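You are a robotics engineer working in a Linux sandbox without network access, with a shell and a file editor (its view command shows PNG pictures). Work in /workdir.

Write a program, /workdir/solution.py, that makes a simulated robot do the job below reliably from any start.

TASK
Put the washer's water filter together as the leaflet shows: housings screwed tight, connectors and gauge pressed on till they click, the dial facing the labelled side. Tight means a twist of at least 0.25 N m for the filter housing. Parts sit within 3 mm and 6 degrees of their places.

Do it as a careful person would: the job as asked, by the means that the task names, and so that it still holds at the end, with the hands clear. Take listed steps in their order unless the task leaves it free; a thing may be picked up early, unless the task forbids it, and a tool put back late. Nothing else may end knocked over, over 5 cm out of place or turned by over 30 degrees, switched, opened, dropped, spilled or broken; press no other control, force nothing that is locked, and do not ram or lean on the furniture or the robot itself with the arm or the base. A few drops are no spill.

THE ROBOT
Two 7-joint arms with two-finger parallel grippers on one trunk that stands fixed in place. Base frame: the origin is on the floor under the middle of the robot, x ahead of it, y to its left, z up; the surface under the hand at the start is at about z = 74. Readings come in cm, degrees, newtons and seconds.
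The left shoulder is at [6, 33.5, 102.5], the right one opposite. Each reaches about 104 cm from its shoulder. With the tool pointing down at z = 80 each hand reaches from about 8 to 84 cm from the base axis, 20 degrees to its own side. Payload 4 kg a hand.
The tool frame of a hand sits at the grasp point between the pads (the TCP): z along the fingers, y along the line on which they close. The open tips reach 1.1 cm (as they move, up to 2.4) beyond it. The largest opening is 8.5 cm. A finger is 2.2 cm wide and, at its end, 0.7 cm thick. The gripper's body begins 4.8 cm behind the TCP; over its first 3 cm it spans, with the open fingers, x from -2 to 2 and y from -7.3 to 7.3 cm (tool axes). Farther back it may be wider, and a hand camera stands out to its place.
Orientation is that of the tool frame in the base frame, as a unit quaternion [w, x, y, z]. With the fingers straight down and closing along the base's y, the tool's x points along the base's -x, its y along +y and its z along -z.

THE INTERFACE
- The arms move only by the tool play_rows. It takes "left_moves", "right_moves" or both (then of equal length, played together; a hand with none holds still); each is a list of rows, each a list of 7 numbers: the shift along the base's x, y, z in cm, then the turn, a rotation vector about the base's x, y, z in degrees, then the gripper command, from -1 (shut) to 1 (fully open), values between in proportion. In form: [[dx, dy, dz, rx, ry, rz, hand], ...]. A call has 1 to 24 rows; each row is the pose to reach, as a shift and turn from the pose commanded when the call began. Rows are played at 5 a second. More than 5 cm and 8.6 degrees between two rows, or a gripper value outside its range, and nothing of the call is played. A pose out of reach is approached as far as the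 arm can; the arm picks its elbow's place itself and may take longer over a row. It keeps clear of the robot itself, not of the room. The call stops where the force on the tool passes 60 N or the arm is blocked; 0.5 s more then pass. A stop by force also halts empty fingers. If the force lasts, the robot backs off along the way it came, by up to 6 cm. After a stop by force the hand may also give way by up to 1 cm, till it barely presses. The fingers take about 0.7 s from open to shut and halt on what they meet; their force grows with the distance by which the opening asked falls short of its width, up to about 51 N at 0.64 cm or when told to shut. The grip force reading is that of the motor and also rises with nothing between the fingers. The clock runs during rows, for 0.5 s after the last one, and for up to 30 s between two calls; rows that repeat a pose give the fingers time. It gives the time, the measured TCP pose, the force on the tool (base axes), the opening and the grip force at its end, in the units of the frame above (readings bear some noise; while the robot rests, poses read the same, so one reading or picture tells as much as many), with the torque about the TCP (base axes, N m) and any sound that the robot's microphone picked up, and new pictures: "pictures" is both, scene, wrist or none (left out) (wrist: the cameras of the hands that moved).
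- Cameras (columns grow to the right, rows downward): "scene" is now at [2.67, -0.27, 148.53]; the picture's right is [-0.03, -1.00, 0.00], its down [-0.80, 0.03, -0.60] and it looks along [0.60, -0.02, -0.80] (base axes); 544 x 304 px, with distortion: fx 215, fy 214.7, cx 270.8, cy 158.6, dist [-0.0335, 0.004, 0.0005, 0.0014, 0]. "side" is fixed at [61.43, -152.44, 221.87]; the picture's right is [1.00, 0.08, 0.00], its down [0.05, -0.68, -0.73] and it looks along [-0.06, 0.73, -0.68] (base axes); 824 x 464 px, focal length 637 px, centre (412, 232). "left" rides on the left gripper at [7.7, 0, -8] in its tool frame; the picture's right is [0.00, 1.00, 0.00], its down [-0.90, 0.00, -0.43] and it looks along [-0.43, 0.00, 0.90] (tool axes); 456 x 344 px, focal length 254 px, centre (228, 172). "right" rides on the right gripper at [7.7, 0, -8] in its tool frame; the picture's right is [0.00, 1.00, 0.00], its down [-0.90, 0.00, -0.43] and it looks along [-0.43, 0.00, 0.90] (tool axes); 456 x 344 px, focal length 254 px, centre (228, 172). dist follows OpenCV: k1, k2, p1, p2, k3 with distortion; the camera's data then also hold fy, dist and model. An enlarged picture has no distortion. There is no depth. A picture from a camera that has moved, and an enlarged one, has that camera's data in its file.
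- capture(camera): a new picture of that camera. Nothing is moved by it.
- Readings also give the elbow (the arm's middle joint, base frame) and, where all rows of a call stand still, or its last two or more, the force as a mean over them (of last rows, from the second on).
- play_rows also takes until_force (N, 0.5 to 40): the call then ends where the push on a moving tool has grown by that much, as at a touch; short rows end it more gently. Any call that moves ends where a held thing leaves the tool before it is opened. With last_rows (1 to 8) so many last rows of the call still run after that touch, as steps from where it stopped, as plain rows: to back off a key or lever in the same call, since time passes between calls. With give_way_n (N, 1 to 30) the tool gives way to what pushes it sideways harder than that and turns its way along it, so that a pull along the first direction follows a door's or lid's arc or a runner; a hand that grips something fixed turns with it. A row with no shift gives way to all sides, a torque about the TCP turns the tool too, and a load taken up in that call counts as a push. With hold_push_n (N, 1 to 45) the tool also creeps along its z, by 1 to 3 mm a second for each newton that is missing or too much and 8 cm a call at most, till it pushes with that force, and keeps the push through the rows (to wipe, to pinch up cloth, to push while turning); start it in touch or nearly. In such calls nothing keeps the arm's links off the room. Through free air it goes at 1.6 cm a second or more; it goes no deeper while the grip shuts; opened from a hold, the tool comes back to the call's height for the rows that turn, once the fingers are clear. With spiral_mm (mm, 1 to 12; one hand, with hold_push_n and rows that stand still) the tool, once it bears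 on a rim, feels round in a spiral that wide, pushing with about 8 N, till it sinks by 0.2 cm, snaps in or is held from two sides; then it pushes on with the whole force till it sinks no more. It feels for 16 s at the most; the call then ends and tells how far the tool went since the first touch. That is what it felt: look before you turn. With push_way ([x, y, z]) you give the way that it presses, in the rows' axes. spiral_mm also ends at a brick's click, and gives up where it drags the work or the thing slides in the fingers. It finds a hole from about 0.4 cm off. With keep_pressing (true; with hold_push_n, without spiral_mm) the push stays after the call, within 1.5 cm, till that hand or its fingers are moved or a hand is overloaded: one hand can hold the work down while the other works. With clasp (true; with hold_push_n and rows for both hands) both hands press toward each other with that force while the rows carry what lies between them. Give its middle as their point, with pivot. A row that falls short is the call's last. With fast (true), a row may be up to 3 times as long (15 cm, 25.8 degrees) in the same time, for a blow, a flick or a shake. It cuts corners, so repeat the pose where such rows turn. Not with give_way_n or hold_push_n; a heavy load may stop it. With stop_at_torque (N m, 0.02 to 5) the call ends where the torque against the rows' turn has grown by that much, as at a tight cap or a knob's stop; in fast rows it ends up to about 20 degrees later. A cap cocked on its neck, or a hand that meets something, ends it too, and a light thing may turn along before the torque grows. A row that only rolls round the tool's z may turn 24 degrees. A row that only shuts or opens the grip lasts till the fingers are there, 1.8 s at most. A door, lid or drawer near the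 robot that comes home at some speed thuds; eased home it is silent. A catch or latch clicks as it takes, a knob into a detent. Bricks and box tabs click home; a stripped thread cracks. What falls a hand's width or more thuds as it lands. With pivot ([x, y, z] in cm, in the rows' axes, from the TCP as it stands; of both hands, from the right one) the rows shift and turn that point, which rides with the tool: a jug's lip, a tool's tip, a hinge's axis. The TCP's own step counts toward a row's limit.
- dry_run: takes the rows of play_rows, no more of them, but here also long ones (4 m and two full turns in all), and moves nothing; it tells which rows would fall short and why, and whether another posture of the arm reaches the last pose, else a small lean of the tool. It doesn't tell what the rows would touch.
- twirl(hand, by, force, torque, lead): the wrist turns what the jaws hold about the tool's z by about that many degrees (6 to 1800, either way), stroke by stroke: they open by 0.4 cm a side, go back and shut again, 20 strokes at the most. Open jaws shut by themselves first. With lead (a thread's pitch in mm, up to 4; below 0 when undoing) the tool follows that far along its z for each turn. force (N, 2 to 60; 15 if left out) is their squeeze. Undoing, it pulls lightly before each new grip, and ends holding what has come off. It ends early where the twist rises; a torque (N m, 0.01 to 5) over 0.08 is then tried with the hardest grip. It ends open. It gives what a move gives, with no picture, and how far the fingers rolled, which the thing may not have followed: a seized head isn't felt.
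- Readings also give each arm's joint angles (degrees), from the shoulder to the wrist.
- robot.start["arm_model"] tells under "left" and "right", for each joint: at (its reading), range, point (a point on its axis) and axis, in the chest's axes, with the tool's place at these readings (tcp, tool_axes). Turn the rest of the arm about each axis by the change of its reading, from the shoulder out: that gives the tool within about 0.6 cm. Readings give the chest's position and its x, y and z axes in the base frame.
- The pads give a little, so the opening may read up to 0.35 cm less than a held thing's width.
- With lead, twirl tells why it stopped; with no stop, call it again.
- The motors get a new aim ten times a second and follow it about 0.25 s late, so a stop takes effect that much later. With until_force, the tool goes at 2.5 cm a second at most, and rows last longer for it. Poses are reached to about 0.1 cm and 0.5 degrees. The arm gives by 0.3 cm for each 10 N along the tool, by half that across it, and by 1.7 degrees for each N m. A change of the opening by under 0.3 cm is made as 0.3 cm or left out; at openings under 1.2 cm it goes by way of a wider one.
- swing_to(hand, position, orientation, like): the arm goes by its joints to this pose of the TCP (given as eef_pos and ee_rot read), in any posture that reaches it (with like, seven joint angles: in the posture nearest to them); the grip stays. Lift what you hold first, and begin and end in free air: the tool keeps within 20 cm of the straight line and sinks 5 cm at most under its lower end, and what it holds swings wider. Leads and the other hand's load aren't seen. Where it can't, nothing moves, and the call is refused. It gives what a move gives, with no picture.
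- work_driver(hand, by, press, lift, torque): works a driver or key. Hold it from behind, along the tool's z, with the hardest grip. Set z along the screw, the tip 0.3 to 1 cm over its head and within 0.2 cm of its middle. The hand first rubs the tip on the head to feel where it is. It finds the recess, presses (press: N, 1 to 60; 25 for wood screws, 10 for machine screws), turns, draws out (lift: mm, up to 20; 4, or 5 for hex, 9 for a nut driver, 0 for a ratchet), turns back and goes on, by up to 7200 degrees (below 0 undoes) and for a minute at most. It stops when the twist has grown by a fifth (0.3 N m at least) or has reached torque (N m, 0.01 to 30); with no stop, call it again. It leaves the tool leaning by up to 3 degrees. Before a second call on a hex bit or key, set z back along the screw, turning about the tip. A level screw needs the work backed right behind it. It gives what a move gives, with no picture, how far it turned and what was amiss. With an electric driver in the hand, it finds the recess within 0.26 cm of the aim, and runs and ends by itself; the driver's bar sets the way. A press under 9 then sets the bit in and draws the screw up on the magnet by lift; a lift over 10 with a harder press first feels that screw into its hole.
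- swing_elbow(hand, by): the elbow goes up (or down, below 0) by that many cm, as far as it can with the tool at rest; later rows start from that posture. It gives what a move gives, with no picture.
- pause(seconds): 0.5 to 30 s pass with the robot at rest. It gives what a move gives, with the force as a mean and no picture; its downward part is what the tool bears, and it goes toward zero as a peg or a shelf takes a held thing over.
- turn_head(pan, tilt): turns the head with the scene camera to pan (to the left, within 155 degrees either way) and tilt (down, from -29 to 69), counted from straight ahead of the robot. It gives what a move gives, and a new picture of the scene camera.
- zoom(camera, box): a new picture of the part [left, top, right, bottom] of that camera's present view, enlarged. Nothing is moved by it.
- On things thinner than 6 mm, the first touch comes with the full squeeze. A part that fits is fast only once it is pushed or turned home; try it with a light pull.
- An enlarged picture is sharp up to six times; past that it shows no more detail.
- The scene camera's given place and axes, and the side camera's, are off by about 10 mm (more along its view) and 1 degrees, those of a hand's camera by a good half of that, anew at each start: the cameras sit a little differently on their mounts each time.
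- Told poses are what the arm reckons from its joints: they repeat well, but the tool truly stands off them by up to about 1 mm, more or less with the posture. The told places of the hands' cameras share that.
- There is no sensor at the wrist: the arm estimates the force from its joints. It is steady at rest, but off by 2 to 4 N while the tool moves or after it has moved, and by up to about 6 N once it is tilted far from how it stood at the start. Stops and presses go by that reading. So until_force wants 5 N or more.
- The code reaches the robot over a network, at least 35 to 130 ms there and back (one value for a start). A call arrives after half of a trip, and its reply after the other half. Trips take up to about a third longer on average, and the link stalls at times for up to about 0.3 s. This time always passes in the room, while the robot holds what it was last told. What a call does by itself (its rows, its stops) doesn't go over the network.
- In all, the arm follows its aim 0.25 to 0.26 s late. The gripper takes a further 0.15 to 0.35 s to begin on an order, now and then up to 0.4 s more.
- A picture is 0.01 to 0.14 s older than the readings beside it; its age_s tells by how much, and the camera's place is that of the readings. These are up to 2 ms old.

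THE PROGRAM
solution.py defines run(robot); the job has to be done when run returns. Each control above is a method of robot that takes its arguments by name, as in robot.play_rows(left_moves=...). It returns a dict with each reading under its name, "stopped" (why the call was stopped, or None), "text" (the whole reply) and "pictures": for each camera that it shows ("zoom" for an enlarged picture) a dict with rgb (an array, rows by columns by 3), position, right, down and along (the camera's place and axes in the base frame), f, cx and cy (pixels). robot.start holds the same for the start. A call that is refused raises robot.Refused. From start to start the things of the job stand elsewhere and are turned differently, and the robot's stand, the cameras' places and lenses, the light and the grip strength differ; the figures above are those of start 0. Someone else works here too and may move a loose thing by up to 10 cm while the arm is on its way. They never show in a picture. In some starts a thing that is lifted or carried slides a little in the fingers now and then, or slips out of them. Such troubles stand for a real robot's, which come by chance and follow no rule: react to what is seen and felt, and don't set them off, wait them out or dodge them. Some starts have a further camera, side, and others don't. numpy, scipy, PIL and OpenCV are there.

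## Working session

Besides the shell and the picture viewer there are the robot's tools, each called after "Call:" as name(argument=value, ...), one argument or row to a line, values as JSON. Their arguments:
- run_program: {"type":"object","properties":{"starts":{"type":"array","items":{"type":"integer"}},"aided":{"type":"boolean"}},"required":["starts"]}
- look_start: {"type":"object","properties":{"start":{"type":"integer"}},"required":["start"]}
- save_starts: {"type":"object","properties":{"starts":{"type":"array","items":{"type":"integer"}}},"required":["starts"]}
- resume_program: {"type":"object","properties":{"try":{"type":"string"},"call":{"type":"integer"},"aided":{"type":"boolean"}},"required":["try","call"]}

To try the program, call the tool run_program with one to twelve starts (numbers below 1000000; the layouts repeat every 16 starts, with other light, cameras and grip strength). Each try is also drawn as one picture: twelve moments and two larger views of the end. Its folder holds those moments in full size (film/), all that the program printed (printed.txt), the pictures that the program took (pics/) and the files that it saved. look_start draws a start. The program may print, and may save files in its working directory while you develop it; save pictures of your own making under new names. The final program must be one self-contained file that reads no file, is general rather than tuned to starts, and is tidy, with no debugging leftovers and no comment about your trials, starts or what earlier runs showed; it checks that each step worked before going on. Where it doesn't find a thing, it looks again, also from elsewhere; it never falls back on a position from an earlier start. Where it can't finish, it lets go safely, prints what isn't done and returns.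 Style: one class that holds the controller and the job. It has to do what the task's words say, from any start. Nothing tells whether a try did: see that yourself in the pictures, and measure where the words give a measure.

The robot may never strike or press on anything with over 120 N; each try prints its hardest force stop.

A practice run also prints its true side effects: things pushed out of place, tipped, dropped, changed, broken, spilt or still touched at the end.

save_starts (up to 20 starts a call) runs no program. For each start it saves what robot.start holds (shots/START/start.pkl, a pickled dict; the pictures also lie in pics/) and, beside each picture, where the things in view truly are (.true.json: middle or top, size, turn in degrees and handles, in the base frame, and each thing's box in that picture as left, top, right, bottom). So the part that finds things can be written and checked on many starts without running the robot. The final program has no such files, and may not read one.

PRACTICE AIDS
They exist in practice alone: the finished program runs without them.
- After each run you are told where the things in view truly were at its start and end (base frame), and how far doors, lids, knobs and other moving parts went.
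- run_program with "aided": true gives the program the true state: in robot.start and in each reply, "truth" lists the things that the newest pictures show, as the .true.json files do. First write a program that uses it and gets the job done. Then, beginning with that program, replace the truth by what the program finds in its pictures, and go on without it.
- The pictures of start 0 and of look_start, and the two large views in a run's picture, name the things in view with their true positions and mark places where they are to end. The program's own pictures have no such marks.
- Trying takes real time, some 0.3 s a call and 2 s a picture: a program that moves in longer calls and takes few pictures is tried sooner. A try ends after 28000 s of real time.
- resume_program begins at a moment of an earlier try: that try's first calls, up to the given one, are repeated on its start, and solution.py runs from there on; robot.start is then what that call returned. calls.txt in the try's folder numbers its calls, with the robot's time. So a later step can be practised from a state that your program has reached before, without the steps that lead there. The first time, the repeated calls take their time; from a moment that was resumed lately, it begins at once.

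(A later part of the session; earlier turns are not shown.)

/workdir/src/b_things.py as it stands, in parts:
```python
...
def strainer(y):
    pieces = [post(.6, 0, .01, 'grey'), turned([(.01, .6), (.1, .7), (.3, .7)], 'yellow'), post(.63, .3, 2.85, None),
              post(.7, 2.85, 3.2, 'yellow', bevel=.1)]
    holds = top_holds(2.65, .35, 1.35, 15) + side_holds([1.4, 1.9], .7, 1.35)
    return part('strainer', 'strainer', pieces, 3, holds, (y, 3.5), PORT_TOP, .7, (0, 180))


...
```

View /workdir/view/a.png

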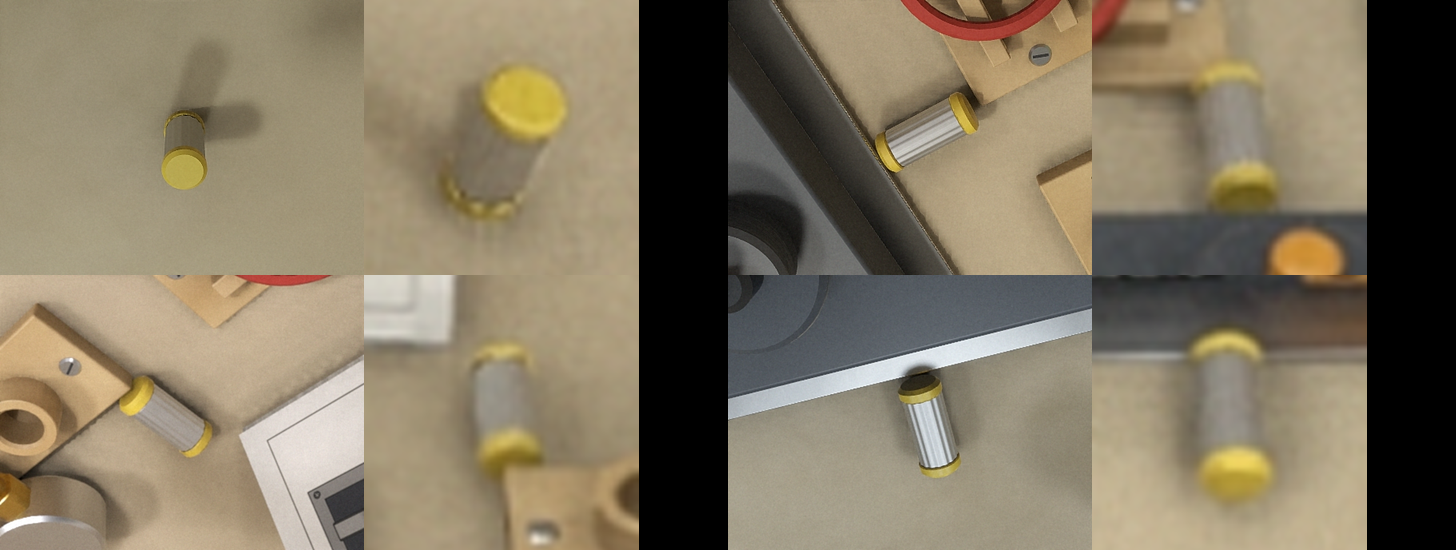

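```bash
cd /workdir; sed -i "s/pieces = \[post(.6, 0, .01, 'grey')/pieces = [post(.6, 0, .01, None)/" src/b_things.py; ls exp runs; grep -l "twirl\|stop_at_torque" exp/*; for f in $(grep -l "stop_at_torque" exp/e*.py); do echo "== $f"; cat $f; done | head -90
```

```text
exp:
e1.py
e10.py
e11.py
e12.py
e2.py
e3.py
e4.py
e5.py
e6.py
e7.py
e8.py
e9.py
kin.py
lib.py

runs:
002_start0
003_start0
004_start0
005_start0
006_start0
007_start0
008_start0
009_start0
010_start0
011_start0
012_start0
013_start0
014_start0
015_start4
015_start6
016_start13
016_start2
016_start4
016_start6
017_start16
017_start17
017_start18
017_start19
017_start20
017_start23
017_start24
017_start25
017_start26
017_start28
017_start29
017_start31
exp/e6.py
```

```bash
cd /workdir; cat exp/e6.py; for d in runs/008_start0 runs/009_start0; do echo == $d; cut -c1-220 $d/log.txt | tail -32; done
```

```text
def run(robot):
    b = B(robot); h = 'left'; b.g[h] = -1
    b.call('pause', seconds=.5); b.snap('scene', 's0')
    p, R = b.pose(h)
    a = rz(68) @ Rot.from_euler('y', 2, degrees=True).as_matrix() @ [1, 0, 0]
    c = np.array(tpos(b, 'housing', p)['centre']); cl = R.T @ (c - p)
    T = Rot.from_rotvec(np.cross(a, Z) / np.linalg.norm(np.cross(a, Z)) * np.radians(92)).as_matrix(); R2 = rz(45) @ T @ R
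    spot = np.array([42, 12, 74 + 4.85]); P = spot - R2 @ cl
    print(ik(h, P, R2, (10, 30)))
    go(b, h, P + [0, 0, 10], R2); b.truth('housing', near=spot); b.snap(h, 'upright')
    go(b, h, P + [0, 0, 1], R2); go(b, h, P - [0, 0, .5], R2, until_force=6); b.rep(h); b.truth('housing', near=spot)
    b.grip(h, 7.5); go(b, h, b.pose(h)[0] - R2[:, 2] * 9, R2); b.truth('housing', near=spot)
    R = tool(90); go(b, h, spot + [0, 0, 17], R); b.snap(h, 'stands'); b.zoom_at(h, spot, 8, 'stands_z')
    c = np.array(tpos(b, 'housing', spot)['centre'])
    go(b, h, [c[0], c[1], 82.7], R); b.grip(h, 0); b.rep(h, 'top grip')
    go(b, h, [c[0], c[1], 98], R); b.snap(h, 'topheld')
    go(b, h, [56, -11.2, 98], R); b.snap(h, 'over'); b.truth('housing', near=b.pose(h)[0])
    go(b, h, [56, -11.2, 94], R, until_force=6); b.rep(h); 
    go(b, h, [56, -11.2, 88.5], R, until_force=6); b.rep(h); 
    go(b, h, [56, -11.2, 85], R, until_force=6); b.rep(h, 'down'); b.truth('housing', near=b.pose(h)[0]); b.snap(h, 'down'); print(b.st['left_joint angles'])
    for i in range(8):
        b.call('twirl', hand=h, by=120, force=40, torque=0.5, lead=3); b.rep(h, 'twirl'); b.truth('housing', near=b.pose(h)[0]); print(b.st['left_joint angles'])
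    b.g[h] = b.st['left_width'] / 4.25 - 1
    b.grip(h, 7); go(b, h, b.pose(h)[0] + [0, 0, 10], b.pose(h)[1]); b.snap(h, 'done'); b.truth('housing', 'ring', 'resin', near=b.pose(h)[0])
    b.zoom('side', [370, 180, 520, 330], 'side')
== runs/008_start0
 t=83.7 p=[ 56.02 -11.15  88.44] z=[-0.  0. -1.] yaw=90.3 F=[-0.3, -0.1, 0.1] T=[-0.13, -0.05, -0.04] w=5.18 gf=50.0
GO err=[-0.12  0.03  1.65] q=[40.0, 59.0, -4.6, 43.4, 4.1, 77.9, 46.6] t=85.3 p=[ 55.88 -11.17  86.65] z=[-0.  0. -1.] yaw=90.2 F=[-1.9, 0.8, 2.1] T=[0.05, 0.19, 0.0] w=5.18 gf=49.6 stopped in row 1 (left hand): the forc
down t=85.3 p=[ 55.88 -11.17  86.65] z=[-0.  0. -1.] yaw=90.2 F=[-1.9, 0.8, 2.1] T=[0.05, 0.19, 0.0] w=5.18 gf=49.6 stopped in row 1 (left hand): the force on the tool changed by as much as was asked; the commanded pose 
   TRUE filter housing [56.0, -11.2, 82.8] [5.7, 5.7, 9.7] yaw -67.0 tilt 0 {}
[40.0, 59.0, -4.6, 43.4, 4.1, 77.9, 46.6]
twirl t=93.3 p=[ 56.05 -11.34  86.53] z=[-0.  0. -1.] yaw=-30.0 F=[1.4, 1.3, -0.6] T=[-0.07, 0.36, -0.03] w=6.46 gf=0.1 fingers rolled: 120.0 strokes: 2
   TRUE filter housing [56.0, -11.2, 82.7] [5.7, 5.7, 9.7] yaw 173.0 tilt 0 {}
[32.9, 62.1, -28.8, 41.9, 25.6, 80.5, 158.0]
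twirl t=110.8 p=[ 55.83 -11.2   86.53] z=[ 0.    0.01 -1.  ] yaw=-30.1 F=[0.7, -0.2, 1.0] T=[-0.02, 0.32, -0.16] w=6.43 gf=0.1 fingers rolled: 120.0 strokes: 2
   TRUE filter housing [56.0, -11.2, 82.6] [5.7, 5.7, 9.7] yaw 53.0 tilt 0 {}
[32.8, 61.8, -29.4, 42.6, 26.4, 80.4, 157.5]
twirl t=127.6 p=[ 55.88 -11.27  86.45] z=[ 0.    0.01 -1.  ] yaw=-30.1 F=[0.9, -0.2, 1.0] T=[0.05, 0.31, -0.09] w=6.43 gf=0.1 fingers rolled: 120.0 strokes: 2
   TRUE filter housing [56.0, -11.2, 82.5] [5.7, 5.7, 9.7] yaw -67.0 tilt 0 {}
[32.9, 62.2, -29.8, 42.1, 27.1, 80.7, 157.4]
twirl t=144.5 p=[ 55.85 -11.2   86.36] z=[ 0.    0.01 -1.  ] yaw=-30.4 F=[-0.2, 0.3, 0.0] T=[-0.09, 0.05, -0.03] w=6.46 gf=0.1 fingers rolled: 120.0 strokes: 2
   TRUE filter housing [56.0, -11.2, 82.5] [5.7, 5.7, 9.7] yaw 173.0 tilt 0 {}
[32.5, 61.9, -30.4, 43.1, 27.6, 80.0, 157.2]
twirl t=161.3 p=[ 55.93 -11.17  86.32] z=[ 0.01  0.   -1.  ] yaw=-30.3 F=[0.6, -1.2, -0.1] T=[0.17, 0.18, -0.17] w=6.56 gf=0.1 fingers rolled: 120.0 strokes: 2
   TRUE filter housing [56.0, -11.2, 82.4] [5.7, 5.7, 9.7] yaw 53.0 tilt 0 {}
[32.3, 62.0, -30.7, 43.1, 27.7, 79.9, 157.2]
twirl t=178.6 p=[ 55.88 -11.3   86.27] z=[ 0.01  0.01 -1.  ] yaw=-30.4 F=[0.4, -0.3, 1.1] T=[-0.01, 0.16, -0.08] w=6.43 gf=0.1 fingers rolled: 120.0 strokes: 2
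   TRUE filter housing [56.0, -11.2, 82.3] [5.7, 5.7, 9.7] yaw -67.0 tilt 0 {}
[32.5, 62.1, -30.8, 43.0, 28.0, 80.0, 157.0]
twirl t=195.8 p=[ 55.95 -11.16  86.25] z=[ 0.01  0.01 -1.  ] yaw=-30.5 F=[0.1, 0.0, 0.9] T=[0.02, 0.08, -0.02] w=6.46 gf=0.0 fingers rolled: 120.0 strokes: 2
   TRUE filter housing [56.0, -11.2, 82.2] [5.7, 5.7, 9.7] yaw 173.0 tilt 0 {}
[32.3, 62.2, -31.0, 43.0, 28.2, 80.1, 157.2]
twirl t=213.0 p=[ 55.88 -11.21  86.21] z=[ 0.    0.01 -1.  ] yaw=-30.6 F=[0.5, 0.0, 0.7] T=[-0.04, 0.12, -0.08] w=6.56 gf=0.1 fingers rolled: 120.0 strokes: 2
   TRUE filter housing [56.0, -11.2, 82.1] [5.7, 5.7, 9.7] yaw 52.0 tilt 0 {}
[32.3, 62.3, -31.3, 42.9, 28.3, 80.2, 157.2]
   TRUE sealing ring [56.0, -11.2, 76.9] [5.5, 5.5, 0.5] yaw -90.0 tilt 0 {}
   TRUE resin cartridge [56.0, -11.2, 82.3] [3.8, 3.8, 8.0] yaw -56.0 tilt 0 {}
   TRUE filter housing [56.0, -11.2, 82.1] [5.7, 5.7, 9.7] yaw 52.0 tilt 0 {}
== runs/009_start0
turn t=237.8 p=[ 55.87 -11.26  86.1 ] z=[-0.01 -0.   -1.  ] yaw=138.8 F=[1.2, -3.3, 0.2] T=[0.05, 0.01, 0.58] w=5.18 gf=50.0
   TRUE filter housing [56.0, -11.2, 82.0] [5.7, 5.7, 9.7] yaw -67.0 tilt 0 {}
turn t=239.3 p=[ 55.83 -11.23  86.09] z=[-0.01  0.   -1.  ] yaw=128.3 F=[0.0, 0.3, 0.4] T=[-0.09, 0.0, 0.46] w=5.15 gf=49.0
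   TRUE filter housing [56.0, -11.2, 82.0] [5.7, 5.7, 9.7] yaw -68.0 tilt 0 {}
turn t=240.8 p=[ 55.9  -11.36  86.1 ] z=[-0. -0. -1.] yaw=119.4 F=[3.8, -5.0, 0.7] T=[-0.2, 0.81, 1.09] w=5.12 gf=47.6
   TRUE filter housing [56.0, -11.2, 82.0] [5.7, 5.7, 9.7] yaw -70.0 tilt 0 {}
turn t=242.2 p=[ 55.85 -11.23  86.07] z=[-0.01 -0.   -1.  ] yaw=109.0 F=[0.1, -0.8, 3.7] T=[0.15, 0.18, 0.85] w=5.18 gf=50.2
   TRUE filter housing [56.0, -11.2, 82.0] [5.7, 5.7, 9.7] yaw -71.0 tilt 0 {}
turn t=243.6 p=[ 55.86 -11.23  86.06] z=[-0.01  0.   -1.  ] yaw=98.3 F=[0.8, -2.1, 2.9] T=[0.31, 0.51, 0.17] w=5.12 gf=47.3
   TRUE filter housing [56.0, -11.2, 82.0] [5.7, 5.7, 9.7] yaw -71.0 tilt 0 {}
turn t=244.9 p=[ 55.86 -11.19  86.04] z=[-0.01  0.   -1.  ] yaw=89.1 F=[0.1, -0.5, 1.6] T=[0.01, 0.02, 0.9] w=5.18 gf=50.4
   TRUE filter housing [56.0, -11.2, 82.0] [5.7, 5.7, 9.7] yaw -72.0 tilt 0 {}
turn t=246.3 p=[ 55.87 -11.23  86.03] z=[-0.  0. -1.] yaw=77.9 F=[-0.3, -0.7, 0.4] T=[0.07, 0.06, 0.31] w=5.15 gf=48.0
   TRUE filter housing [56.0, -11.2, 82.0] [5.7, 5.7, 9.7] yaw -72.0 tilt 0 {}
turn t=247.7 p=[ 55.85 -11.27  86.02] z=[-0.  0. -1.] yaw=69.3 F=[0.5, -3.9, 2.7] T=[0.31, 0.48, 0.86] w=5.15 gf=49.1
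   TRUE filter housing [56.0, -11.2, 82.0] [5.7, 5.7, 9.7] yaw -72.0 tilt 0 {}
turn t=249.1 p=[ 55.85 -11.23  86.03] z=[-0.    0.01 -1.  ] yaw=58.7 F=[-0.9, 1.4, 1.1] T=[-0.15, -0.02, 0.61] w=5.15 gf=50.1
   TRUE filter housing [56.0, -11.2, 82.0] [5.7, 5.7, 9.7] yaw -72.0 tilt 0 {}
turn t=250.4 p=[ 55.99 -11.08  86.02] z=[-0.    0.01 -1.  ] yaw=49.7 F=[2.1, 2.8, 0.5] T=[-1.03, -0.69, 0.82] w=5.12 gf=47.7
   TRUE filter housing [56.0, -11.2, 82.0] [5.7, 5.7, 9.7] yaw -72.0 tilt 0 {}
turn t=251.8 p=[ 55.93 -11.19  85.99] z=[ 0.  0. -1.] yaw=38.5 F=[4.6, -2.3, 0.8] T=[0.13, 0.43, 0.73] w=5.18 gf=50.5
   TRUE filter housing [56.0, -11.2, 82.0] [5.7, 5.7, 9.7] yaw -72.0 tilt 0 {}
turn t=253.2 p=[ 55.97 -11.17  85.99] z=[ 0.    0.01 -1.  ] yaw=29.2 F=[4.1, -2.7, 3.6] T=[0.55, 0.65, 0.75] w=5.12 gf=47.3
   TRUE filter housing [56.0, -11.2, 82.0] [5.7, 5.7, 9.7] yaw -73.0 tilt 0 {}
turn t=254.5 p=[ 55.87 -11.26  85.98] z=[ 0.    0.01 -1.  ] yaw=19.1 F=[2.3, -2.6, 1.4] T=[-0.1, 0.1, 0.81] w=5.18 gf=50.5
   TRUE filter housing [56.0, -11.2, 82.0] [5.7, 5.7, 9.7] yaw -73.0 tilt 0 {}
turn t=255.9 p=[ 55.87 -11.27  85.98] z=[ 0.    0.01 -1.  ] yaw=8.1 F=[2.4, -2.0, 0.3] T=[-0.37, -0.1, 0.31] w=5.12 gf=47.6
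   TRUE filter housing [56.0, -11.2, 82.0] [5.7, 5.7, 9.7] yaw -73.0 tilt 0 {}
turn t=257.2 p=[ 55.86 -11.27  85.98] z=[ 0.    0.01 -1.  ] yaw=-0.6 F=[-0.4, -1.7, 1.8] T=[-0.19, 0.25, 0.88] w=5.15 gf=49.8
   TRUE filter housing [56.0, -11.2, 82.0] [5.7, 5.7, 9.7] yaw -73.0 tilt 0 {}
open t=258.6 p=[ 55.87 -11.21  85.93] z=[ 0.    0.01 -1.  ] yaw=-2.6 F=[-0.3, 0.5, -0.7] T=[-0.08, 0.19, -0.11] w=6.56 gf=0.1
   TRUE filter housing [56.0, -11.2, 82.0] [5.7, 5.7, 9.7] yaw -73.0 tilt 0 {}
```

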